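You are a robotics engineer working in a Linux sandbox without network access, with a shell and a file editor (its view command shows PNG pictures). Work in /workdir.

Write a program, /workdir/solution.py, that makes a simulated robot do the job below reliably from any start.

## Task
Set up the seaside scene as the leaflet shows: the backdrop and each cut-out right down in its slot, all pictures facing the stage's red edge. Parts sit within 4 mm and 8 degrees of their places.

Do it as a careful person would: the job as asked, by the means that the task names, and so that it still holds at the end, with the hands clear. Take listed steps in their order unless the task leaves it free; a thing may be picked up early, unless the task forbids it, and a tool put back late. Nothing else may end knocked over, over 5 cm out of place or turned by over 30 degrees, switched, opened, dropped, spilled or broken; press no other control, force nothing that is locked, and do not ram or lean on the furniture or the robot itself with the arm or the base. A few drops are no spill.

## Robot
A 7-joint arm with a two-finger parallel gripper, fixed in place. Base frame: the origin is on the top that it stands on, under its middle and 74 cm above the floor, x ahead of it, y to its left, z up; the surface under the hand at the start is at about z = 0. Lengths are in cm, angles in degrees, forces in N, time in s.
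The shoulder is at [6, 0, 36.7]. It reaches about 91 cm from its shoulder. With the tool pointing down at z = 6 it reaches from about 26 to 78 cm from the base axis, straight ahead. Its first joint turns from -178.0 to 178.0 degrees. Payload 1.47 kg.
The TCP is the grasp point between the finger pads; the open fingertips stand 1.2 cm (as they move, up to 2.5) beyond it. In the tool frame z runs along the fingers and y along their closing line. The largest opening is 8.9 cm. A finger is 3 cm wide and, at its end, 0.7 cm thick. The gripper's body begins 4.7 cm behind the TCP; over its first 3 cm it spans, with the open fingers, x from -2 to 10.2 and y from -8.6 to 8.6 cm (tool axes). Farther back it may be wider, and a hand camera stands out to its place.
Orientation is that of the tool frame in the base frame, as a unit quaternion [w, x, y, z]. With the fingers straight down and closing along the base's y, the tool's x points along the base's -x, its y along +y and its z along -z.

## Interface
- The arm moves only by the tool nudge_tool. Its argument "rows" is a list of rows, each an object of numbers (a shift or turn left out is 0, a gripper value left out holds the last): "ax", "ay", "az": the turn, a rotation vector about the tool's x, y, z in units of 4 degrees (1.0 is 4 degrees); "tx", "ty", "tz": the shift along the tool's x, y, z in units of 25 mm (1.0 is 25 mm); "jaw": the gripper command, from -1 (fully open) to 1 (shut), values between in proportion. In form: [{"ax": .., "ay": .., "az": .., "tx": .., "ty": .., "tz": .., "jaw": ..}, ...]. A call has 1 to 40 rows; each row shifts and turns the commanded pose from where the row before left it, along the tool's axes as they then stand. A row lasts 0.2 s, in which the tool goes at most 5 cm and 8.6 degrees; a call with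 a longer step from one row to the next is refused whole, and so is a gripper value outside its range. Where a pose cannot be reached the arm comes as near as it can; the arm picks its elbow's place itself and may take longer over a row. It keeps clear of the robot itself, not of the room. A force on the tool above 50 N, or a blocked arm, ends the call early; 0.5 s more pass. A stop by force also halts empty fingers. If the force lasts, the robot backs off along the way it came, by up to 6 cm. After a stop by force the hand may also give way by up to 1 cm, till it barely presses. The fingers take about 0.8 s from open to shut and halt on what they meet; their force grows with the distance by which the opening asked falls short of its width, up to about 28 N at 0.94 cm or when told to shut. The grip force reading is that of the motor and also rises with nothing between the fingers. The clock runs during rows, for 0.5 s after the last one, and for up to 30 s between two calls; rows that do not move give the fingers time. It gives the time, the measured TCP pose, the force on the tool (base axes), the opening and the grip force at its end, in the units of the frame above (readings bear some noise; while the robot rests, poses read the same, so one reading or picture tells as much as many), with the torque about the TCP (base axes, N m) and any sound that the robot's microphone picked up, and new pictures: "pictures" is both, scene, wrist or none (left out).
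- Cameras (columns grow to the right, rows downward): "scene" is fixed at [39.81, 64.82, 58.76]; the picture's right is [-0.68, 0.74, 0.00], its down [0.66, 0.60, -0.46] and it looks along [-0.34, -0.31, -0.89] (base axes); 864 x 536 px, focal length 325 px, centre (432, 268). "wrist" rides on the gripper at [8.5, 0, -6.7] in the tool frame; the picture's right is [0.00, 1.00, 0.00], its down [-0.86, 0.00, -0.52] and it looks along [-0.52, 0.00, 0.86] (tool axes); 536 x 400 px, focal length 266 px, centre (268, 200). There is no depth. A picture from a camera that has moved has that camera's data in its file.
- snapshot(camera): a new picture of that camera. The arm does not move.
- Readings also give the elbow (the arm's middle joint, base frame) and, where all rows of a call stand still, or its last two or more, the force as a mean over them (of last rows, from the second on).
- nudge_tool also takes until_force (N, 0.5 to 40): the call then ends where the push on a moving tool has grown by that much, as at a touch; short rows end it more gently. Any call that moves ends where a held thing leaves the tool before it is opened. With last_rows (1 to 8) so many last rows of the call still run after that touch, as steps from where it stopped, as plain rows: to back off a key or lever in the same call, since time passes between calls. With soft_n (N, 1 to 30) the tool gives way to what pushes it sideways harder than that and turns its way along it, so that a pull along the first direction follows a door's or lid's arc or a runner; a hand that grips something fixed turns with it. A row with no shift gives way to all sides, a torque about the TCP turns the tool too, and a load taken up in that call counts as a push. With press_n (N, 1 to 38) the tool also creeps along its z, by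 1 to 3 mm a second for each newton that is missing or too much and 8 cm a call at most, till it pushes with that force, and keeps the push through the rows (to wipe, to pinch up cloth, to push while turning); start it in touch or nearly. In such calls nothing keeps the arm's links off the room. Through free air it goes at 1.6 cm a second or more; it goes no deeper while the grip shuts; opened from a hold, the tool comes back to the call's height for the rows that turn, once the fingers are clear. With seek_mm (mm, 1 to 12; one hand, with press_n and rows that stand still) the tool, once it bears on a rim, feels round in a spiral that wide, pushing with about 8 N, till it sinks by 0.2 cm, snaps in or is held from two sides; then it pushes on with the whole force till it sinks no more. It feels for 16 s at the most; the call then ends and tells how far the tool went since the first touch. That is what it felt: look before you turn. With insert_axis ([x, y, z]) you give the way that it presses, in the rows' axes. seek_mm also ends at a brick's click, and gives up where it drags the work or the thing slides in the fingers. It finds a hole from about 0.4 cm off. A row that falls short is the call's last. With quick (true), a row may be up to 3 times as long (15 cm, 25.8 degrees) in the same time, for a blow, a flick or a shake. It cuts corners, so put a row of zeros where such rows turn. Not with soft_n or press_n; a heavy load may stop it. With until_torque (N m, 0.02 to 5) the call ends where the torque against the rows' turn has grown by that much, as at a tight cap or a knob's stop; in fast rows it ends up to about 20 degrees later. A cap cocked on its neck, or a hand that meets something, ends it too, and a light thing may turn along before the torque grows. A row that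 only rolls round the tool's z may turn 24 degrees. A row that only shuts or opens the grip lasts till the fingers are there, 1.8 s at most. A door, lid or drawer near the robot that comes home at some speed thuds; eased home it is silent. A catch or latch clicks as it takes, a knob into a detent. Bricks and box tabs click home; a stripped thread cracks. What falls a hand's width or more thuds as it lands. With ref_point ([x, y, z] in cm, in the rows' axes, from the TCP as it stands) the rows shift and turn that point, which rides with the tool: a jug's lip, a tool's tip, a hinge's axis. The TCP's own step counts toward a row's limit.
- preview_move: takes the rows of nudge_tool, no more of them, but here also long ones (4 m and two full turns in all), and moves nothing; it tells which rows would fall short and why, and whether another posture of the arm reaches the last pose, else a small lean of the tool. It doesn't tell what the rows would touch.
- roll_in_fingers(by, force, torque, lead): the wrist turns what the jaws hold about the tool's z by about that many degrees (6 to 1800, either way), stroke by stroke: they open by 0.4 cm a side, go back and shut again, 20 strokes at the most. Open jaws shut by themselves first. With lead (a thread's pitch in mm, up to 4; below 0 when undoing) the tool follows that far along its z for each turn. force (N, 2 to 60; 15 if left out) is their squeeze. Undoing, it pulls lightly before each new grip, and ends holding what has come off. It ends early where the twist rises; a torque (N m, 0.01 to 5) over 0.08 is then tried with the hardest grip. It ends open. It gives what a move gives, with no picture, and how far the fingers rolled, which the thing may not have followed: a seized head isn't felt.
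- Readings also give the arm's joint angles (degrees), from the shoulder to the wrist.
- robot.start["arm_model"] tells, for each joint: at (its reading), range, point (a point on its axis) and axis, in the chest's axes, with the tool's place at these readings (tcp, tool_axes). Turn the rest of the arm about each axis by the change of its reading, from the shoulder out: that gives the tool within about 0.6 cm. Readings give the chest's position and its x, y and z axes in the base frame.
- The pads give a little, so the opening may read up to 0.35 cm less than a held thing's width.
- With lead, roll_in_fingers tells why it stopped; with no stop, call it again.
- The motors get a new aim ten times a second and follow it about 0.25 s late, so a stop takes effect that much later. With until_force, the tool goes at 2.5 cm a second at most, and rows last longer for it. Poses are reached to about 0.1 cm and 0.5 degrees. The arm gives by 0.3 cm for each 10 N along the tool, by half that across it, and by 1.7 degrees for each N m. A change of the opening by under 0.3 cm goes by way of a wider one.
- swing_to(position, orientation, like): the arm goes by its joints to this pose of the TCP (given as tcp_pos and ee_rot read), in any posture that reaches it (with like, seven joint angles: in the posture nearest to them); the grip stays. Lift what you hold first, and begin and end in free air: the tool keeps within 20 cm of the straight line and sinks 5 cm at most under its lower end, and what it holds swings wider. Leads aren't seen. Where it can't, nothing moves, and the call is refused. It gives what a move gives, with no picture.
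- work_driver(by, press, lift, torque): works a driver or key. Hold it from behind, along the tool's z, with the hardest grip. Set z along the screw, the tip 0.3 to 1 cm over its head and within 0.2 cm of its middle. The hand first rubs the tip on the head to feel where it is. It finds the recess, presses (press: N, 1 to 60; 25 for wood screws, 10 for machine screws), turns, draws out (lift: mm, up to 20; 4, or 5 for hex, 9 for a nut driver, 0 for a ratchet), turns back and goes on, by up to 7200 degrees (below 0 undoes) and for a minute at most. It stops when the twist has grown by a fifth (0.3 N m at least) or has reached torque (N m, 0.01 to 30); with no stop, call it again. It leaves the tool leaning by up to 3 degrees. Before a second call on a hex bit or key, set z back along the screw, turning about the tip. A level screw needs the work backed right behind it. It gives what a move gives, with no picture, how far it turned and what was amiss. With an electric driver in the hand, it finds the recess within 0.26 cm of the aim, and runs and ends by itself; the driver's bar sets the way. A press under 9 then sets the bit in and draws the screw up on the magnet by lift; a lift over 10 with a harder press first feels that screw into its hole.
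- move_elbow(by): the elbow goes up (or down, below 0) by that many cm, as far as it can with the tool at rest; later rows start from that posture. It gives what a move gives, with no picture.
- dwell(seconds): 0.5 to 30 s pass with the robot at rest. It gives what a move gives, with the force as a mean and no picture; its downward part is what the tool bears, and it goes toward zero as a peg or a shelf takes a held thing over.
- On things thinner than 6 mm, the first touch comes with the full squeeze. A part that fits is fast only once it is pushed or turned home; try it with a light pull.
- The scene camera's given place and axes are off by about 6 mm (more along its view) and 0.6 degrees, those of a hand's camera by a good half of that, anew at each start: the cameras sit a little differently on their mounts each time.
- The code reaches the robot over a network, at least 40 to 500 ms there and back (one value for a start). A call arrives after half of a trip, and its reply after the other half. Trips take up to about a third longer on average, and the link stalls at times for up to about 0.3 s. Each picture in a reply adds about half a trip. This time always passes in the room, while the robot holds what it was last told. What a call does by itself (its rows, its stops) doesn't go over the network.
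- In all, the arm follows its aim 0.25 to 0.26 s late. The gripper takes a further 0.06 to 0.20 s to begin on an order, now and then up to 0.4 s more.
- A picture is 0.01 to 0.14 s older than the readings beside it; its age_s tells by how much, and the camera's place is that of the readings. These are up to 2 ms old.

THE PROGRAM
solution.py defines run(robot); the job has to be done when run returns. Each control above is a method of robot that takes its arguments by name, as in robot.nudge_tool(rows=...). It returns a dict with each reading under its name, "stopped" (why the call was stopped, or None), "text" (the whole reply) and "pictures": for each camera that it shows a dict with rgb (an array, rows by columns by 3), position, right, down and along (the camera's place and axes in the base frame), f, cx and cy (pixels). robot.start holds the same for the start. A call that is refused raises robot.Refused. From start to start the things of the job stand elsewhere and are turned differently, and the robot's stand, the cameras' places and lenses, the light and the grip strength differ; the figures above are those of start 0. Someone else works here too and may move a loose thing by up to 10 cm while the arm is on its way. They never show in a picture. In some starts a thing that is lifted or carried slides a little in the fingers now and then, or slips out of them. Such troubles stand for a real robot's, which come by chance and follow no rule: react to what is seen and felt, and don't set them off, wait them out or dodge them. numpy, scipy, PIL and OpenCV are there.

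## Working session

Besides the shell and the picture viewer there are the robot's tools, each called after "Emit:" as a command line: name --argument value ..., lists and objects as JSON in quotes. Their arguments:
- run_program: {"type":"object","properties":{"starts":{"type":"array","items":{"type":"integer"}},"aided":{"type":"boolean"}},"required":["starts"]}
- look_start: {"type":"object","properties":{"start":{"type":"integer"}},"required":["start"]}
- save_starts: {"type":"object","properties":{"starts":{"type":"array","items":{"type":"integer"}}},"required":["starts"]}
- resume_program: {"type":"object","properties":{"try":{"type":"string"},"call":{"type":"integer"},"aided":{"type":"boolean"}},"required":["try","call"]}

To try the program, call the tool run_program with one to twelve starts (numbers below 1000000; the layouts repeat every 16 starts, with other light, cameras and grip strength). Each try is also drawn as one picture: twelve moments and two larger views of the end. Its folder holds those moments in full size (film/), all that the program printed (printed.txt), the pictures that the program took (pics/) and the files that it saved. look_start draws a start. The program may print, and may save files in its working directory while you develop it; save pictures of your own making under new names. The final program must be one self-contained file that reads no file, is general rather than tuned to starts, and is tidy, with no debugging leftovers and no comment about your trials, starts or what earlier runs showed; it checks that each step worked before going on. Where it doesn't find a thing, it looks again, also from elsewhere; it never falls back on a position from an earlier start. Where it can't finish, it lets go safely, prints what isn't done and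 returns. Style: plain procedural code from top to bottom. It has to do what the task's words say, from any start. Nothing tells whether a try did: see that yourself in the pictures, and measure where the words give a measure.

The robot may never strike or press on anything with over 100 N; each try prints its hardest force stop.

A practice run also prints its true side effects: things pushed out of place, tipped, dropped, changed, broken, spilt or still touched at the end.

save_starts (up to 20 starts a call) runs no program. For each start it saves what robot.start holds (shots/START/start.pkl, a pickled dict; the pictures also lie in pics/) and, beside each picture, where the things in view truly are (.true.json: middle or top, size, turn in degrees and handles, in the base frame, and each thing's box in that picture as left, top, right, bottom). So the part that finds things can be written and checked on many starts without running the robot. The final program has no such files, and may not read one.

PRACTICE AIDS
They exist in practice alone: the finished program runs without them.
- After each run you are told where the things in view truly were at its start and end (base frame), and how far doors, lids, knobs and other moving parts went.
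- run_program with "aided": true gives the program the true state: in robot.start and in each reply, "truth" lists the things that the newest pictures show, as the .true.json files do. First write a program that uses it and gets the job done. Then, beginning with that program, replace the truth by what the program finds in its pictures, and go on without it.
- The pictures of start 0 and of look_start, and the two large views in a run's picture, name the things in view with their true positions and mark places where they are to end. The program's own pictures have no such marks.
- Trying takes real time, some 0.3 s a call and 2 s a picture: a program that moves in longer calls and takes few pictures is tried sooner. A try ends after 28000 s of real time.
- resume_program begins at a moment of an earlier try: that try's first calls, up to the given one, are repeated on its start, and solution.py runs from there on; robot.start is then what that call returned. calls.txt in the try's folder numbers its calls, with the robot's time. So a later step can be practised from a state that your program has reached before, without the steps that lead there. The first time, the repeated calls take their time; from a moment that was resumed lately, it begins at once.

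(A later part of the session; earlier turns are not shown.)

```bash
cd /workdir; ls; ls dev; wc -l dev/*.py; cat dev/build.sh; cat dev/a_head.py
```

```text
dev
pics
runs
shots
solution.py
start0
_resume.py
_scen.py
a_head.py
aided1.py
aided2.py
aided3.py
b_prints.py
base2.py
brief.sh
build.sh
c_geom.py
cases.py
common.py
d_see.py
e_act.py
ev.py
exp_data.py
exp_drop.py
exp_drop2.py
exp_drop3.py
exp_ins.py
exp_model.py
final.py
mc.py
mont.py
off.py
old
old2
prints.py
py
resume.sh
scen.sh
slips.py
tex.pkl
tex.py
v1.py
v2.py
vis.py
z_dev.py
    10 dev/_resume.py
    49 dev/_scen.py
    37 dev/a_head.py
    51 dev/aided1.py
    69 dev/aided2.py
    76 dev/aided3.py
    34 dev/b_prints.py
    30 dev/base2.py
   263 dev/c_geom.py
    17 dev/cases.py
    34 dev/common.py
   401 dev/d_see.py
   367 dev/e_act.py
    38 dev/ev.py
    15 dev/exp_data.py
    51 dev/exp_drop.py
    28 dev/exp_drop2.py
    47 dev/exp_drop3.py
    52 dev/exp_ins.py
    39 dev/exp_model.py
  1102 dev/final.py
    54 dev/mc.py
    10 dev/mont.py
    23 dev/off.py
    43 dev/prints.py
    10 dev/slips.py
    24 dev/tex.py
    61 dev/v1.py
   114 dev/v2.py
    16 dev/vis.py
    78 dev/z_dev.py
  3243 total
#!/bin/sh
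cd /workdir/dev; cat a_head.py b_prints.py c_geom.py d_see.py e_act.py > final.py
if [ "$1" = final ]; then cp final.py ../solution.py; else cat final.py z_dev.py $1 > ../solution.py; fi
"""Sets up the seaside scene: backdrop first, then the cut-outs row by row, as the leaflet's steps show.

Lengths are in cm and angles in degrees; a pose is a 4 x 4 matrix in the base frame.
The stage's frame lies in the middle of its top, with x pointing away from the red edge and z up.
A part's frame lies where its tab begins, with its picture facing -x and its top towards z.
"""
from functools import cache
from itertools import islice, product
from types import SimpleNamespace

import cv2
import numpy as np
from numpy.linalg import inv, norm
from scipy.optimize import least_squares
from scipy.spatial.transform import Rotation

# The leaflet: each part and its slot in the stage's frame, in the order of the steps.
LEAFLET = {
    "backdrop": (8, 0),
    "pine tree": (3, -10.5), "balloon": (3, -3.5), "lighthouse": (3, 10.5),
    "beach hut": (-2, -10.5), "sailing boat": (-2, 3.5),
    "sandcastle": (-7, 3.5), "parasol": (-7, -3.5), "camper van": (-7, 10.5),
}
# The stage's slots: middle and half the length of the mouth.
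SLOTS = [(x, y, 1.7) for x in (-7, -2, 3) for y in (-10.5, -3.5, 3.5, 10.5)] + [(8, 0, 10.3)]
THICK, TAB = 0.6, 1.4                       # a part's thickness and its tab's length
RACK, BOARD, TABLE = -0.6, -2.2, -3.3       # heights of their tops, from the stage's top
SHOULDER = np.array([6.0, 0])                # where the arm's first joint stands
OPEN = 1.6                                  # the opening with which the empty hand travels
BLURS = (0.12, 0.3, 0.7)                    # the fine, middle and coarse scale of matching

PAINTS = dict(
    white=(235, 235, 235), black=(55, 55, 55), red=(190, 58, 50), sand=(200, 174, 99), orange=(235, 120, 46),
    yellow=(250, 205, 70), brown=(100, 72, 40), green=(48, 100, 58), hill=(90, 128, 75), blue=(60, 105, 170),
    haze=(156, 194, 225), teal=(53, 135, 131), pink=(214, 90, 140), sky=(121, 167, 208), sea=(63, 119, 150),
    wood=(225, 190, 145), cream=(225, 202, 162), shade=(110, 98, 78))
```

```bash
cd /workdir; cat dev/c_geom.py; cut -c1-160 dev/b_prints.py | head -40
```

```text
# ---------------------------------------------------------------- poses and shapes

def pose(shift=(0, 0, 0), turn=(0, 0, 0)):
    """The pose, or stack of poses, with this shift and this rotation vector."""
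    shift, turn = np.broadcast_arrays(np.array(shift, float), np.array(turn, float))
    result = np.tile(np.eye(4), (*shift.shape[:-1], 1, 1))
    rotations = Rotation.from_rotvec(np.radians(turn).reshape(-1, 3)).as_matrix()
    result[..., :3, :3] = rotations.reshape(*shift.shape, 3)
    result[..., :3, 3] = shift
    return result


def apply(frame, points):
    return np.asarray(points) @ frame[:3, :3].T + frame[:3, 3]


def turn_of(frame):
    return np.degrees(Rotation.from_matrix(frame[..., :3, :3]).as_rotvec())


def heading(vector):
    return np.degrees(np.arctan2(vector[1], vector[0]))


def tilt(tool):
    """How far the fingers point away from straight down."""
    return np.degrees(np.arccos(np.clip(-tool[..., 2, 2], -1, 1)))


def raised(frame, by):
    return pose((0, 0, by)) @ frame


def turned(frame, about, turn):
    """The frame turned about a point of its own."""
    return frame @ pose(about, turn) @ pose(-np.array(about, float))


def pointing_down(yaw):
    return pose(turn=(0, 0, yaw)) @ np.diag([-1.0, 1, -1, 1])


def between(start, goal, share):
    """The poses at these shares of the straight way from start to goal."""
    share = np.asarray(share, float)[..., None]
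    result = start @ pose(turn=share * turn_of(inv(start) @ goal))
    result[..., :3, 3] += share * (goal[:3, 3] - start[:3, 3])
    return result


def path(start, goal, step):
    """Poses from start to goal, at most step cm and twice as many degrees apart."""
    change = inv(start) @ goal
    count = int(max(norm(change[:3, 3]) / step, norm(turn_of(change)) / (2 * step))) + 1
    return between(start, goal, np.linspace(0, 1, count + 1))


def grid(*axes):
    return np.array(list(product(*axes)), float)


def shapes(text):
    """The coloured polygons of a print, in cm."""
    for entry in text.replace("\n", ";").split(";"):
        paint, *words = entry.split()
        points = np.array([word.split(",") for word in words if "," in word], float) / 10
        if words[0] == "|":
            points = np.vstack([points, points[::-1] * [-1, 1]])
        elif words[0] == "o":
            angles = np.linspace(0, 2 * np.pi, 16, endpoint=False)
            points = points[0] + points[1] * np.column_stack([np.cos(angles), np.sin(angles)])
        yield paint, points


def make_model(text, grain, tab):
    """Turns a print into coloured sample points and outline points at each scale, and into boxes."""
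    polygons = list(shapes(text))
    outline = polygons[0][1]
    low, high = outline.min(0), outline.max(0)
    picture = np.zeros((*np.int32((high - low)[::-1] * 20) + 1, 4), np.float32)
    for paint, points in polygons:
        cv2.fillPoly(picture, [np.int32(np.round((points - low) * 20))], (*PAINTS[paint], 1))
    inside = cv2.distanceTransform(np.pad(np.uint8(picture[..., 3]), 1), cv2.DIST_L2, 3)[1:-1, 1:-1]
    ring = np.vstack([outline, outline[:1]]) * [-1, 1]
    length = np.append(0, np.cumsum(norm(np.diff(ring, axis=0), axis=1)))

    def along_outline(places):
        return np.column_stack([np.interp(places, length, values, period=length[-1]) for values in ring.T])

    levels = []
    for blur, count in zip(grain * np.array(BLURS), (500, 120, 40)):
        soft = cv2.GaussianBlur(picture, (0, 0), 12 * blur)
        rows, cols = np.random.default_rng(0).permutation(np.argwhere(inside > 12 * blur))[:count].T
        places = np.linspace(0, length[-1], count // 4 + 12, endpoint=False)
        before, after = along_outline(places - blur), along_outline(places + blur)
        rim, normals = (before + after) / 2, (after - before)[:, ::-1] * [-1, 1]
        keep = rim[:, 1] > 0.05
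        levels.append(SimpleNamespace(
            blur=blur, points=np.float32((np.column_stack([cols, rows]) / 20 + low) * [-1, 1]),
            colours=soft[rows, cols, :3] / soft[rows, cols, 3:], rim=np.float32(rim[keep]),
            normals=np.float32(normals / norm(normals, axis=1, keepdims=True))[keep]))
    rim = along_outline(np.linspace(0, length[-1], 600))
    boxes = [(-THICK / 2, -tab, -TAB, THICK / 2, tab, 0)]
    cuts = np.linspace(0, high[1], 5)
    for bottom, top in zip(cuts, cuts[1:]):
        sides = rim[(rim[:, 1] >= bottom) & (rim[:, 1] <= top), 0]
        boxes.append((-THICK / 2, sides.min(), bottom, THICK / 2, sides.max(), top))
    foot = grid(np.linspace(-tab, tab, 21), np.linspace(-TAB, 0, 8))
    return SimpleNamespace(
        levels=levels, boxes=np.array(boxes), tab=tab, height=high[1], grain=grain, middle=np.array([0, 0, high[1] / 2]),
        rim=np.pad(np.vstack([rim, foot]), ((0, 0), (1, 0))), face=np.pad(levels[0].points, ((0, 0), (1, 0))),
        area=picture[..., 3].sum() / 400)


MODELS = {name: make_model(text, *((2, 10.0) if name == "backdrop" else (1, 1.4))) for name, text in PRINTS.items()}
STAGE = make_model("cream | 150,0 150,200; red | 145,2 145,10" + "".join(
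    f"; shade o {10 * y},{10 * x + 100} {11 * half},6" for x, y, half in SLOTS), 3, 0)
STAGE_PRINT = pose((-10, 0, -THICK / 2), (0, 90, 0))        # where that print lies in the stage's frame


# ---------------------------------------------------------------- clearance

def fingertip(gap):
    """How far the fingertips stand beyond the TCP at this opening."""
    return np.sqrt(5.5 ** 2 - (gap / 2 - 0.9) ** 2) - 3


def hand_boxes(gap):
    """Two pads, two fingers, then links, knuckles, body, plug, camera and wrist, as corners in the tool's frame."""
    tip, half, knuckle = fingertip(gap), gap / 2, 5.3 + 0.38 * gap
    return np.array([
        (-1.5, half, tip - 1.5, 1.5, half + 0.8, tip), (-1.5, -half - 0.8, tip - 1.5, 1.5, -half, tip),
        (-1.5, half, tip - 3.8, 1.5, half + 1.2, tip - 1.5), (-1.5, -half - 1.2, tip - 3.8, 1.5, -half, tip - 1.5),
        (-1.5, -half - 2.8, -5, 1.5, half + 2.8, tip - 4.2), (-0.8, -knuckle, -9, 0.8, knuckle, tip - 6.05),
        (-3, -5.3, -16, 3, 5.3, -4.7), (-5.8, -2, -13, 0, 2, -7.8), (0, -1.6, -12, 10.8, 1.6, -6),
        (-5, -5, -28, 5, 5, -15)])


def solids(frame, corners):
    """Boxes with these corners in that frame, as their poses and half sizes."""
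    corners = np.array(corners, float)
    return frame @ pose((corners[:, :3] + corners[:, 3:]) / 2), (corners[:, 3:] - corners[:, :3]) / 2


def joined(groups):
    return tuple(np.concatenate(items) for items in zip(*groups))


def obstacles(job, without=None):
    """The table, the board with its handles, the wall, the leaning leaflet, the stage, the racks and the parts."""
    groups = [solids(job.site, [(-99, -99, -20, 99, 99, TABLE), (-11, -36, -9, 18, 36, BOARD), (37, -99, -9, 99, 99, 99),
                                (-2, 33.5, -9, 9, 35.5, 0.9), (-2, -35.5, -9, 9, -33.5, 0.9)]),
              solids(job.site @ pose((19.5, 0, TABLE), (0, 30, 0)), [(0, -99, 0, 20, 99, 32)]),
              solids(job.stage, [(-10, -15, -9, 10, 15, 0)])]
    for name, rack in job.racks.items():
        half = MODELS[name].tab + 2.3
        groups.append(solids(rack, [(-1.1, -half, -9, 1.1, half, 0)]))
    groups += [solids(where, MODELS[name].boxes) for name, where in job.where.items() if name != without]
    return joined(groups)


def distances(tool, moving, fixed):
    """For each fixed box, its least distance from the boxes that ride with the tool; below 0 where they meet."""
    relative = inv(tool @ moving[0])[:, None] @ fixed[0]
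    axes, offset = relative[..., :3, :3], relative[..., :3, 3]
    ours = abs(offset) - moving[1][:, None] - np.einsum("abij,bj->abi", abs(axes), fixed[1])
    theirs = abs(np.einsum("abij,abi->abj", axes, offset)) - fixed[1] - np.einsum("abij,ai->abj", abs(axes), moving[1])
    return np.maximum(ours.max(-1), theirs.max(-1)).min(0)


def clearance(tools, moving, fixed):
    return min(distances(tool, moving, fixed).min() for tool in np.reshape(tools, (-1, 4, 4)))


def wrist_turn(tool):
    """About how far the last joint stands from the middle of its range."""
    return (heading(tool[:3, 0]) - heading(tool[:2, 3] - SHOULDER) + 180) % 360 - 180


def route(job, start, goal, moving, fixed, room=2.0):
    """The lowest clear way from start to goal: straight, or through a lane between the rows. None if there is none."""
    margin = np.minimum(room, np.minimum(distances(start, moving, fixed), distances(goal, moving, fixed)) - 0.1)

    def is_clear(tool):
        berth = min(22, *(norm(end[:2, 3] - SHOULDER) + norm((tool - end)[:2, 3]) / 2 for end in (start, goal))) - 1.5
        return norm(tool[:2, 3] - SHOULDER) > berth and (distances(tool, moving, fixed) > margin).all()

    low, high = sorted((start[2, 3], goal[2, 3]))
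    turning = norm(turn_of(inv(start) @ goal)) > 20
    lanes = sorted((0, 6) if turning else np.arange(-12, 12.0), key=lambda x: abs(x - (inv(job.stage) @ goal)[0, 3]))
    for height, lane in product(np.arange(min(high, low + 8), high + 22, 3), [None] + lanes):
        first, last = (raised(end, max(0, height - end[2, 3])) for end in (start, goal))
        ways = [start, first, last, goal]
        if lane is not None:
            ways[2:2] = [pose((lane - (inv(job.stage) @ end)[0, 3]) * job.stage[:3, 0]) @ end for end in (first, last)]
        if abs(wrist_turn(start) - wrist_turn(goal)) > 130:
            half = len(ways) // 2
            middle = (ways[half - 1] + ways[half])[:3, 3] / 2
            ways.insert(half, pose(middle) @ pointing_down(heading(SHOULDER - middle[:2]) + (wrist_turn(start) + wrist_turn(goal)) / 2))
        legs = [(a, b) for a, b in zip(ways, ways[1:]) if not np.allclose(a, b, atol=1e-3)]
        if all(is_clear(tool) for a, b in legs[::-1] for tool in path(a, b, 1.5)):
            return [b for a, b in legs]
    return None


# ---------------------------------------------------------------- moving

def note(job, reply):
    w, x, y, z = reply["ee_rot"]
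    job.tool = pose(reply["tcp_pos"], np.degrees(Rotation.from_quat([x, y, z, w]).as_rotvec()))
    job.gap, job.reply = reply["finger_gap"], reply


def rows_along(poses):
    changes = inv(np.array(poses[:-1])) @ np.array(poses[1:])
    values = np.hstack([changes[:, :3, 3] / 2.5, turn_of(changes) / 4])
    return [dict(zip(("tx", "ty", "tz", "ax", "ay", "az"), row)) for row in values.tolist()]


def move(job, goal, step=4.0, rest=0, **options):
    """Moves straight to the goal, keeps track of the commanded pose, and tells whether the tool got there."""
    poses = path(job.aim, goal, step)
    if len(poses) > 38:
        poses = between(job.aim, goal, np.linspace(0, 1, 38))
    note(job, job.robot.nudge_tool(rows=rows_along(poses) + [{}] * rest, **options))
    arrived = not job.reply["stopped"] and norm(job.tool[:3, 3] - goal[:3, 3]) < 0.7
    trust = min(0.8, 0.35 + norm(goal[:3, 3] - job.aim[:3, 3]) / 30)
    job.aim = between(goal, job.tool, trust) if arrived else job.tool
    return arrived


def follow(job, ways, step=4.0):
    """Goes through these poses; gives up at a stop, but not where the arm falls a little short."""
    return all(move(job, way, step) or not job.reply["stopped"] and norm((job.tool - way)[:3, 3]) < 2 for way in ways)


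def set_gap(job, gap):
    note(job, job.robot.nudge_tool(rows=[{"jaw": float(np.clip(1 - 2 * gap / 8.9, -1, 1))}]))


def in_reach(job, ways):
    poses = [job.aim]
    for way in ways:
        poses += list(path(poses[-1], way, 30 if len(poses) > 20 else 12)[1:])
    try:
        return job.robot.preview_move(rows=rows_along(poses))["text"].startswith("every row is in reach")
    except job.robot.Refused:
        return False


def swing(job, goal):
    """Rises, then goes by the joints to a goal high up, with the elbow on top and the wrist unwound."""
    move(job, raised(job.tool, max(0, goal[2, 3] - 4 - job.tool[2, 3])))
    x, y, z, w = Rotation.from_matrix(goal[:3, :3]).as_quat().tolist()
    posture = [heading(goal[:2, 3] - SHOULDER), 0, 0, 110, 0, 80, -wrist_turn(goal)]
    try:
        note(job, job.robot.swing_to(position=goal[:3, 3].tolist(), orientation=[w, x, y, z], like=np.array(posture).tolist()))
    except job.robot.Refused:
        return False
    job.aim = job.tool
    return not job.reply["stopped"]


# Shapes in mm, as seen from the front, from the middle of the line where the part meets its tab. The first
# shape of a part is its outline. "|" starts a right half that is mirrored, "o" an oval (middle, half axes).
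PRINTS = {
    "backdrop": """white | 135,0 135,130; sky | 135,53 135,130; haze | 135,53 135,85; sea | 135,17 135,53
        sand | 135,0 135,17; hill 41,53 50,65 75,72 100,74 115,82 135,85 135,53; yellow o -42,105 10,10
        white o -98,111 22,8; white o 6,87 22,8; white o 93,113 22,8""",
    "lighthouse": """white | 23.5,0 22,4 18,7 13,10 9.5,71 12,71 12,77 8,77 8,85 10,86 1.5,97
        black | 22.5,0 20,4 13,7.5 0,9; black | 3,8 3,16; red | 11.5,17 11,28; red | 10,39 9.5,50
        red | 8,61 7.5,72; black | 11,72 11,76; sand | 6.5,76 6.5,86; red | 8.5,86 0,95""",
    "balloon": """white | 21,0 20,3 15,5.5 7.5,7.5 7.5,13 10,30 24.5,52 27,60 27.5,67 26,76 21.5,84 15,90 5,94.5
        orange | 8,30 22.5,52 26,64 24.5,75 20,83 14,89 3,93; yellow | 6,30 16,52 19.5,65 17.5,78 12,88 3,92
        orange | 4,30 11,52 12.5,65 11.5,78 2,92; red | 1.5,30 4.5,60 4,80 1,92; brown | 6,4 6,14""",
    "pine tree": """white | 20.5,0 19,3 13,6 5,7.5 5,11 27,13 27,15 17,27 21.5,29 21.5,31 14.5,43 16.5,46 11,58 12,61 2,89
        green | 3,12.5 25.5,14 11.5,29 20.5,30 9,46 15.5,46 8,60 10.5,60 0,86.5; hill | 19,0 17,3 10,5.5 0,6
        brown | 3.5,6 3.5,12.5""",
    "sailing boat": """white 26,0 26,4 24,6.5 28.5,14 27.5,17 5.5,62 11,66 0,71 -2,70 -2,60 -29,16 -29,13 -24,6.5 -26,4 -26,0
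        red | 21.5,4 26,12; blue | 25,0 24,4.5; blue 1.5,30 19.5,30 17,35 1.5,35; brown | 1,15 1,68
        red 1,63 9.5,66 1,69""",
    "beach hut": """white | 22.5,0 22.5,4 21.5,5 21.5,32 26.5,35.5 26,37.5 1.5,60; black | 22,33.5 25,36 0,58
        blue | 20.5,3 20.5,35 0,52; haze | 16.5,3 16.5,38; blue | 14,3 14,38; haze | 11,3 11,38; blue | 8,3 8,38
        white | 7,3 7,32; haze | 4,21 4,29; white o 0,42 3.5,3.5; brown | 21,0 21,3.5""",
    "camper van": """white 27.5,0 27.5,3.5 23.5,5.5 28.5,8 28.5,20 27,26 20,37 10,38.5 9,41.5 -22.5,41.5 -24,37 -28,33.5 -28.5,8 -23.5,5.5 -27.5,3.5 -27.5,0
        teal 27,8 27,19 25.5,25 19.5,35 -25,35 -27,32 -27,8; white | 27,17 27,19; sand | 26,0 26,3
        haze -23,23 -13,23 -13,32 -23,32; haze -10,23 0,23 0,32 -10,32; haze 6,23 23.5,23 19,32 6,32
        black o -15.5,8 6,6; black o 15.5,8 6,6; white o -15.5,8 2.7,2.7; white o 15.5,8 2.7,2.7""",
    "sandcastle": """white 27.5,0 26,3 22.5,6.5 22.5,27.5 8.5,29.5 8.5,33.5 4,36 10.5,40 0,45 -2,44 -2,36.5 -8.5,34 -8.5,29.5 -22.5,27.5 -22.5,6.5 -26,3 -27.5,0
        sand | 26,0 21,6 21,26 11,26 11,18 7,18 7,32; brown | 4,2.5 3.5,9 0,13; brown o -16,16.5 1.2,2.7
        brown o 16,16.5 1.2,2.7; red 0,37 8.5,40 0,43""",
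    "parasol": """white 24.5,0 23,3 16.5,6 16,13 11,16.5 2.5,18 2.5,28 28.5,29.5 27.5,35 23,42.5 14,49 2.5,51.5 2.5,55 -2.5,55 -2.5,51.5 -14,49 -23,42.5 -27.5,3
        pink | 27,31 26,35 21.5,42 13,47.5 0,50; white | 18.5,31 16,40 9,47 0,50; pink | 9.5,31 8,40 4.5,47 0,50
        sand | 23,0 20,3 12,5.5 0,6; yellow o 10,9 5.3,5.3; blue o 10,9 2,5; black | 0.6,6 0.6,31""",
}
```

```bash
cd /workdir; cat dev/d_see.py
```

```text
# ---------------------------------------------------------------- looking

def newest_view(job):
    picture = job.reply["pictures"]["wrist"]
    camera = np.eye(4)
    camera[:3] = np.transpose([picture[key] for key in ("right", "down", "along", "position")])
    lens = np.array([[picture["f"], 0, picture["cx"] - 0.5], [0, picture["f"], picture["cy"] - 0.5], [0, 0, 1]])
    return SimpleNamespace(rgb=np.float32(picture["rgb"]), camera=camera, lens=lens, blurred={}, changed=None)


def viewpoint(job, target, bearing, elevation, distance, yaw):
    """The tool's pose at which the target shows along this bearing, from this far above the level, clear of the fingers."""
    sight = pose(turn=(0, 0, bearing))[:3, :3] @ [np.cos(np.radians(elevation)), 0, -np.sin(np.radians(elevation))]
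    camera = pointing_down(yaw) @ job.camera
    ray = camera[:3, :3] @ [0, -np.sin(0.25), np.cos(0.25)]
    axis = np.cross(ray, sight)
    camera = pose(turn=axis / (norm(axis) + 1e-9) * np.degrees(np.arccos(min(1, ray @ sight)))) @ camera
    camera[:3, 3] = target - distance * sight
    return camera @ inv(job.camera)


def look(job, target, bearing, elevation, distance, yaws=None):
    """A picture of the target from that viewpoint; None if the arm can't take it."""
    hand, fixed = solids(np.eye(4), hand_boxes(OPEN)), obstacles(job)
    goals = [viewpoint(job, target, bearing, elevation, distance, yaw) for yaw in yaws or bearing + np.arange(-180, 180, 30)]
    goals.sort(key=lambda goal: norm(turn_of(inv(job.aim) @ goal)) + 1.5 * tilt(goal))
    for goal in goals[:4]:
        ways = route(job, job.aim, goal, hand, fixed) if clearance(goal, hand, fixed) > 2 else None
        if ways is not None and in_reach(job, ways + [goal]):
            if follow(job, ways[:-1]) and move(job, goal, rest=1, pictures="wrist"):
                return newest_view(job)
    return None


def look_round(job, target, directions, count, distance=24):
    """Pictures of the target from the first few of these bearings and elevations that the arm can take."""
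    views = []
    for bearing, elevation in directions:
        view = look(job, target, bearing, elevation, distance) or look(job, target, bearing, elevation, distance + 8)
        views += [view] if view else []
        if len(views) == count:
            break
    return views


def colours_at(picture, pixels):
    """The picture's colours at homogeneous pixel positions, given as [row, axis, column]."""
    depth = np.maximum(pixels[:, 2], 1)
    return cv2.remap(picture, np.float32(pixels[:, 0] / depth), np.float32(pixels[:, 1] / depth), cv2.INTER_LINEAR)


def pixels_of(job, view, frame, points):
    """Where rows of points, given in that frame, lie in the picture."""
    return np.swapaxes(apply(view.lens @ (inv(view.camera @ job.mount) @ frame)[:3], points), 1, 2)


def contrast(difference, hue, light):
    """The squared size of colour differences, in units of a change of hue and a change of brightness."""
    red, green, blue = np.moveaxis(difference, -1, 0)
    return ((red - green) ** 2 + (blue - green) ** 2) / np.float32(2 * hue ** 2) + ((red + green + blue) / (3 * light)) ** 2


def likeness(job, model, poses, views, level):
    """How well the pictures show the model at each pose, from 0 to 1: its print or bare back, and its outline."""
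    if len(poses) > 2000:
        return np.concatenate([likeness(job, model, poses[i:i + 2000], views, level) for i in range(0, len(poses), 2000)])
    samples = model.levels[level]
    total, weights, fresh = np.zeros(len(poses)), 0.3, np.ones(len(poses))
    for view in views:
        in_camera = inv(view.camera @ job.mount) @ poses
        eye = np.float32(-np.einsum("nij,ni->nj", in_camera[:, :3, :3], in_camera[:, :3, 3]))
        right, down, depth = (in_camera[:, :3] @ np.append(model.middle, 1)).T
        beside_fingers = (down < 0.05 * depth) | (abs(right) > 0.15 * depth + 0.9 * down)
        seen = (abs(right) < 0.95 * depth) & (abs(down) < 0.7 * depth) & beside_fingers
        weight = seen * np.clip(3 * abs(eye[:, 0]) / norm(eye - model.middle, axis=1) - 0.4, 0, 1)
        if view.changed is None:
            seen = weight > 0
        if not seen.any():
            continue
        to_pixels, eye = np.float32(view.lens @ in_camera[seen, :3]), eye[seen]
        face = np.sign(eye[:, :1]) * THICK / 2

        def sampled(picture, points, plane):
            return colours_at(picture, to_pixels[..., 1:3] @ points.T + to_pixels[..., 3:] + to_pixels[..., :1] * plane[:, None])

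        if view.changed is not None:
            fresh[seen] = 0.15 + 0.85 * sampled(view.changed, samples.points, face).mean(1)
            continue
        if samples.blur not in view.blurred:
            view.blurred[samples.blur] = cv2.GaussianBlur(view.rgb, (0, 0), 5 * samples.blur) / job.tint
        picture = view.blurred[samples.blur]
        found = sampled(picture, samples.points, face)
        wanted = np.where(face[:, None] < 0, samples.colours, np.float32(PAINTS["wood"]))
        found *= (wanted.mean((1, 2)) / (found.mean((1, 2)) + 1))[:, None, None]
        paint = (1 / (1 + contrast(found - wanted, np.where(face < 0, 22, 10), 55))).mean(1)
        found, wanted = (colours - colours.mean(1, keepdims=True) for colours in (found, wanted))
        apart, *spreads = (contrast(colours, 22, 55).mean(1) for colours in (found - wanted, found, wanted))
        pattern = np.where(face[:, 0] < 0, np.maximum(1 - apart / (sum(spreads) + 1e-3), 0), 0.7 / (1 + 3 * apart))
        wall_shows = eye[:, 1:] @ samples.normals.T > (samples.rim * samples.normals).sum(1)
        inner, outer = (sampled(picture, samples.rim + np.float32(side * samples.blur) * samples.normals, np.where(wall_shows, -face, face))
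                        for side in (-0.8, 0.8))
        edge = 1 - (1 / (1 + contrast(np.log((inner + 8) / (outer + 8)), 0.06, 0.25))).mean(1)
        doubt = 0.15 * (1 + level)
        total[seen] += weight[seen] * np.sqrt(paint) * edge * (doubt + (1 - doubt) * pattern)
        weights = weights + weight
    return fresh * total / weights


def best_pose(job, model, poses, views, freedom, schedule, pivot=(0, 0, 0)):
    """Keeps the likeliest poses and improves them by ever smaller random steps; gives the best and its likeness."""
    poses, pivot = np.reshape(poses, (-1, 4, 4)), pose(pivot)
    for level, keep, tries, step in schedule:
        poses = poses[np.argsort(-likeness(job, model, poses, views, level))[:keep]]
        for size in (step, 0.8 * step, 0.65 * step, 0.5 * step):
            steps = job.random.normal(size=(len(poses), tries, 6)) * size * np.array(freedom)
            steps[:, 0] = 0
            trials = poses[:, None] @ pivot @ pose(steps[..., :3], steps[..., 3:]) @ inv(pivot)
            scores = likeness(job, model, trials.reshape(-1, 4, 4), views, level).reshape(-1, tries)
            poses = trials[np.arange(len(poses)), scores.argmax(1)]
    return poses[scores.max(1).argmax()], scores.max()


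# ---------------------------------------------------------------- finding the stage

def stage_edges():
    """Points on the slots' mouths and on the stage's rim, and for each the direction from light to dark."""
    edges = [(10, y, 0, 1, 0, 0) for y in range(-14, 15, 2)]
    for side in (-1, 1):
        edges += [(x, 15 * side, 0, 0, side, 0) for x in range(-8, 10, 2)]
        for x, y, half in SLOTS:
            edges += [(x + 0.55 * side, y + d, 0, -side, 0, 0) for d in np.linspace(0.6 - half, half - 0.6, int(half) + 2)]
            edges += [(x + d, y + half * side, 0, 0, -side, 0) for d in (-0.15, 0.15)]
    return np.hsplit(np.array(edges, float), 2)


def fit_stage(job, views, calibrate=False):
    """Fits the stage's place to its edges in the pictures, and with calibrate the camera's seat on the hand too.

    Tells whether the edges agree; if they don't, nothing is changed.
    """
    points, normals = stage_edges()
    trial = SimpleNamespace(stage=job.stage, mount=job.mount)
    for reach in (0.9, 0.6, 0.3, 0.3):
        offsets = np.arange(-reach - 0.1, reach + 0.11, 0.025)
        sightings = []
        for view in views:
            colours = colours_at(view.rgb, pixels_of(trial, view, trial.stage, points[:, None] + offsets[:, None] * normals[:, None])) / job.tint
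            light = colours[..., :2].mean(-1)
            drop = light[:, :-8] - light[:, 8:]
            peak, size = drop.argmax(1), drop.max(1)
            bright = colours[np.arange(len(peak)), peak] + 1
            cream = contrast(np.log(bright / PAINTS["cream"]), 0.15, 99) < 1
            good = cream & (size > 0.2 * bright[:, 1]) & (light.min(1) > 5) & (peak > 0) & (peak < drop.shape[1] - 1)
            weights = np.maximum(drop - 0.7 * size[:, None], 1e-9) * (abs(np.arange(drop.shape[1]) - peak[:, None]) < 8)
            found = points + normals * (weights @ offsets[4:-4] / weights.sum(1))[:, None]
            sightings.append((view, good, apply(inv(view.camera @ trial.mount) @ trial.stage, found[good])))

        def changed(x):
            extra = x[4:] * calibrate
            return trial.stage @ pose((x[0], x[1], extra[0]), (0, 0, x[2])), trial.mount @ pose(extra[1:4], extra[4:])

        def misses(x):
            stage, mount = changed(x)
            result = [0.01 * x]
            for view, good, rays in sightings:
                camera = inv(stage) @ view.camera @ mount
                rays = rays @ camera[:3, :3].T
                hits = camera[:3, 3] - rays * camera[2, 3] / rays[:, 2:]
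                result.append(((hits - points[good]) * normals[good]).sum(1) - x[3])
            return np.concatenate(result)

        solution = least_squares(misses, np.zeros(11), loss="cauchy", f_scale=reach / 8)
        trial.stage, trial.mount = changed(solution.x)
    agree = abs(solution.fun[11:]) < (0.08 if job.calibrated or calibrate else 0.25)
    across = np.concatenate([normals[good, 0] == 0 for _, good, _ in sightings])
    if min((agree & across).sum(), (agree & ~across).sum()) < 8 or agree.mean() < 0.6:
        return False
    for name in job.seated:
        job.where[name] = trial.stage @ inv(job.stage) @ job.where[name]
    job.stage, job.mount = trial.stage, trial.mount
    return True


def spot_stage(job, view, around):
    """Searches one picture for the stage, turned any way, and tells whether it is there."""
    places = grid(np.arange(-40, 41, 1.5), np.arange(-40, 41, 1.5), [0], np.arange(0, 360, 8))
    poses = pose(places[:, :3] + around, places[:, 3:] * [0, 0, 1]) @ STAGE_PRINT
    found, score = best_pose(job, STAGE, poses, [view], (0, 1, 1, 4, 0, 0), [(2, 300, 12, 0.8), (1, 30, 30, 0.4), (0, 3, 60, 0.2)], STAGE.middle)
    if score < 0.2:
        return False
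    found = found @ inv(STAGE_PRINT)
    for name in job.seated:
        job.where[name] = found @ inv(job.stage) @ job.where[name]
    job.stage, job.site = found, job.site if job.calibrated else found
    return True


def find_stage(job):
    """Looks down at the table, ever farther round the robot, till the stage shows."""
    first = heading(job.tool[:2, 3])
    for swing in (0, -30, 30, -60, 60, -90, 90, -120, -150):
        target = apply(pose(turn=(0, 0, first + swing)), (45, 0, -TABLE))
        view = look(job, target, first + swing, 85, 42)
        if view:
            pixels = view.rgb[::4, ::4].reshape(-1, 3) + 1
            white = np.median(pixels[pixels.min(1) >= np.percentile(pixels.min(1), 80)], axis=0)
            job.tint = np.float32(white / white[1])
            if spot_stage(job, view, target) and calibrate_camera(job):
                return True
    return False


def calibrate_camera(job):
    """Views the stage from several sides, to learn its place, the camera's true seat and the colour of the light."""
    front, views = heading(job.stage[:3, 0]), []
    for bearing, elevation, yaw in [(0, 85, 0), (25, 70, 25), (-135, 72, -40), (-100, 68, -150), (-25, 60, -90)]:
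        view = look(job, job.stage[:3, 3], front + bearing, elevation, 27, [front + yaw, front + yaw / 2 - 40])
        if view and (views or spot_stage(job, view, job.stage[:3, 3])):
            views.append(view)
    if len(views) < 3 or not fit_stage(job, views, calibrate=True):
        return False
    bare = grid((-4.5, 0.5, 5.5), range(-12, 13, 2), [0])[None]
    cream = np.concatenate([colours_at(view.rgb, pixels_of(job, view, job.stage, bare))[0] for view in views]) + 1
    job.tint = np.float32(np.median(cream / cream[:, 1:2], axis=0) * PAINTS["cream"][1] / PAINTS["cream"])
    job.calibrated, job.site = True, job.stage
    return True


def follow_stage(job, view):
    """Follows the stage, which is loose, in one picture; tells whether it shows there."""
    return fit_stage(job, [view]) or spot_stage(job, view, job.stage[:3, 3]) and fit_stage(job, [view])


def check_stage(job, views):
    """Follows the stage in these pictures, or else in new ones."""
    if views and fit_stage(job, views):
        return True
    for bearing, elevation in [(0, 75), (-60, 65), (60, 65)]:
        view = look(job, job.stage[:3, 3], heading(job.stage[:3, 0]) + bearing, elevation, 34)
        if view and follow_stage(job, view):
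            return True
    return False


# ---------------------------------------------------------------- finding the parts

SURE = 0.18
FREE = (1, 1, 1, 12, 12, 12)
FINE = [(1, 5, 40, 0.25), (0, 1, 120, 0.08), (0, 1, 120, 0.03)]


def find_racks(job):
    """Finds the parts where they stand on either side of the stage, looking again from elsewhere for any that is in doubt."""
    front, scores = heading(job.stage[:3, 0]), dict.fromkeys(MODELS, SURE)
    standing = job.stage @ pose(grid(np.arange(-20, 24, 0.6), np.arange(-40, 40, 0.6), [RACK]))
    for spot, turn, elevation in [(24, 0, 45), (-24, -35, 45), (-26, -20, 60), (24, 35, 40), (0, 0, 45), (-24, -55, 35), (32, 10, 55)]:
        directions = [(front + turn, elevation), (front + turn + np.sign(spot) * 20, elevation)]
        for view, name in product(look_round(job, apply(job.stage, (2, spot, 3)), directions, 1, 30), MODELS):
            found, score = best_pose(job, MODELS[name], standing, [view], (1, 1, 0, 0, 0, 0), [(2, 60, 10, 0.4)] + FINE[:2])
            if score > scores[name]:
                scores[name], job.where[name], job.racks[name] = score, found, found
        if min(scores.values()) > 1.15 * SURE:
            return


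def face_views(job, name, where):
    """Two pictures of the part's printed side if it stands, or of the side that is up if it lies."""
    facing = where[:3, 0] * (-1 if where[2, 0] > 0.3 else 1)
    bearing, steep = heading(facing), abs(facing[2]) > 0.7
    turns = [(0, 40), (30, 58), (-30, 58), (-40, 35), (40, 35), (-55, 45), (55, 45), (0, 65), (-65, 30), (65, 30)]
    directions = [(heading(job.stage[:3, 0]) + turn, 65) for turn in (0, -100, 100, 180, -50, 50)] if steep else \
        [(bearing + turn, elevation) for turn, elevation in turns]
    return look_round(job, apply(where, MODELS[name].middle), directions, 2, 20 + 4 * MODELS[name].grain)


def measure(job, name, where, views):
    """The part's pose near the given one. If it stood upright and the pictures allow that, it is taken to stand so still."""
    model = MODELS[name]
    near = where @ pose(grid((-0.6, 0, 0.6), (-0.6, 0, 0.6), [0]))
    plain, plain_score = best_pose(job, model, near, views, (1, 1, 0, 0, 0, 0), FINE)
    free, score = best_pose(job, model, plain, views, FREE, FINE + FINE[1:], model.middle)
    return (plain, plain_score) if where[2, 2] > 0.9999 and plain_score > 0.88 * score else (free, score)


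def survey(job):
    """A picture of the whole work from above, always from the same place, which leaves the arm in an easy posture."""
    front, target = heading(job.site[:3, 0]), apply(job.site, (1, 0, 0))
    goal = viewpoint(job, target, front, 88, 44, front)
    if swing(job, goal) and move(job, goal, pictures="wrist"):
        view = newest_view(job)
    else:
        view = look(job, target, front, 88, 44, [front])
    check_stage(job, [view] if view else [])
    return view


def mark_changes(job, name, before, after):
    """Marks what differs between two surveys; where the part stood before, that tells little."""
    def flat_pixels(view, frame, points):
        across, down, depth = pixels_of(job, view, frame, [points])[0]
        return np.float32(np.column_stack([across, down]) / depth[:, None])

    shift = cv2.getPerspectiveTransform(*(flat_pixels(view, job.site, grid((-10, 10), (-30, 30), [0])) for view in (before, after)))
    old = cv2.warpPerspective(before.rgb, shift, before.rgb.shape[1::-1], borderMode=cv2.BORDER_REPLICATE)
    old, new = (np.log(cv2.GaussianBlur(rgb, (0, 0), 1.2) + 15) for rgb in (old, after.rgb))
    new -= np.median(new - old, axis=(0, 1))
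    shifted = [np.roll(old, shift, (0, 1)) for shift in product((-1, 0, 1), repeat=2)]
    after.changed = np.float32(np.clip(np.min([contrast(new - other, 0.025, 0.2) for other in shifted], axis=0) - 0.4, 0, 1))
    if name in job.racks:
        corners = np.vstack([MODELS[name].rim + (x, 0, 0) for x in (-0.6, 0.6)])
        cv2.fillConvexPoly(after.changed, cv2.convexHull(np.int32(flat_pixels(after, job.racks[name], corners))), 0.4)


def likely_spots(job, model, after, around):
    """Where to search: where the part left the fingers, where the survey shows changes of its size, then farther afield."""
    around = np.append(around[:2], job.stage[2, 3])
    spots = [(around, 2 + 0.7 * model.height)]
    if after is not None:
        places = grid(np.arange(-30, 31), np.arange(-50, 51), [-1]).reshape(61, 101, 3)
        changed = cv2.GaussianBlur(colours_at(after.changed, pixels_of(job, after, job.stage, places)), (0, 0), 1.5 * model.grain ** 2)
        places = apply(job.stage, places)
        changed = changed / (10 + norm(places - around, axis=2))
        for _ in range(3):
            spots.append((places[np.unravel_index(changed.argmax(), changed.shape)], 4 * model.grain))
            changed[norm(places - spots[-1][0], axis=2) < 5 * model.grain] = 0
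        if norm(spots[1][0] - around) < spots[0][1] + 3:
            spots[:2] = spots[1::-1]
    steps = [(0, 14), (0, -14), (-14, 0), (12, 0), (-4, 30), (-4, -30), (-18, 18), (-18, -18)]
    return spots + [(around + job.stage[:3, :3] @ (*step, 0), 10) for step in steps]


def any_poses(job, model, around, radius, count=200000):
    """Random poses in which a fallen part may have come to rest near that point: on its tab, on edge, flat or aslant."""
    random = job.random
    kind = random.choice(4, (count, 1), p=(0.05, 0.25, 0.35, 0.35))
    slant = np.choose(kind, (0, random.normal(0, 3, (count, 1)), random.choice([-90, 90], (count, 1)), random.uniform(-90, 90, (count, 1))))
    spin, yaw = random.uniform(-180, 180, (2, count, 1))
    spin = np.where((kind == 0) | (kind == 3) & (random.random((count, 1)) < 0.4), 0, spin)
    yaw = heading(job.stage[:3, 0]) + np.where(random.random((count, 1)) < 0.7, yaw / 12, yaw)
    poses = pose(turn=yaw * [0, 0, 1]) @ pose(turn=slant * [0, 1, 0]) @ pose(turn=spin * [1, 0, 0])
    lowest = (poses[:, 2, 1:3] @ cv2.convexHull(np.float32(model.rim[:, 1:]))[:, 0].T).min(1) - abs(poses[:, 2, 0]) * THICK / 2
    poses[:, :2, 3] = around[:2] + random.uniform(-radius, radius, (count, 2)) - poses[:, :2, :3] @ model.middle
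    poses[:, 2, 3] = job.stage[2, 3] + random.choice([0, 0, RACK, -TAB, BOARD, BOARD, TABLE], count) - lowest
    return np.concatenate([poses, [slot @ pose(turn=(0, 0, turn)) for slot in slots(job) for turn in (0, 180)]])


def search(job, name, around, before):
    """Searches for a part that is not where it was, in any pose; tells whether it was found."""
    model, front = MODELS[name], heading(job.stage[:3, 0])
    job.where.pop(name, None)
    after = before and survey(job)
    if after:
        mark_changes(job, name, before, after)
    for number, (target, radius) in enumerate(likely_spots(job, model, after, around)):
        directions = [(front + turn, elevation) for turn, elevation in [(0, 52), (-90, 72), (90, 68), (-45, 55), (45, 55), (180, 80)]]
        views = look_round(job, target, directions, 3, 22 + radius)
        if views:
            schedule = [(2, 2000, 10, 0.5), (1, 300, 20, 0.3), (1, 30, 60, 0.15), (0, 6, 150, 0.08), (0, 1, 200, 0.04)]
            found, score = best_pose(job, model, any_poses(job, model, target, radius), views + [after] * bool(after), FREE, schedule, model.middle)
            if score > 0.6 * SURE:
                job.where[name] = found
                if locate(job, name, views, 0.7 * SURE if after and number else SURE):
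                    return True
                del job.where[name]
    return False


def locate(job, name, views=(), least=SURE):
    """Looks closely at the part where it was last seen; tells whether it is there."""
    views = face_views(job, name, job.where[name]) + list(views)
    found, score = measure(job, name, job.where[name], views)
    if score > least:
        job.where[name] = found
    return score > least


def slots(job):
    return [job.stage @ pose((x, y, 0)) for x, y, _ in SLOTS] + list(job.racks.values())


def in_slot(job, where):
    return where[2, 2] > 0.98 and min(norm((slot - where)[:3, 3]) for slot in slots(job)) < 0.9


def place_of(job, name):
    return job.stage @ pose((*LEAFLET[name], 0))


def is_seated(job, name):
    """Looks whether the part stands right down in its slot."""
    views = face_views(job, name, place_of(job, name))
    check_stage(job, views)
    place = place_of(job, name)
    found, score = best_pose(job, MODELS[name], place, views, FREE, FINE + FINE[1:], MODELS[name].middle)
    _, seated_score = best_pose(job, MODELS[name], place, views, (0, 0.3, 0, 0, 10, 0), FINE[1:])
    error = inv(place) @ found
    seated = score > SURE and (seated_score > 0.93 * score or norm(error[1:3, 3]) < 0.25 and norm(turn_of(error)) < 5)
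    job.where[name] = place if seated else found
    return seated
```

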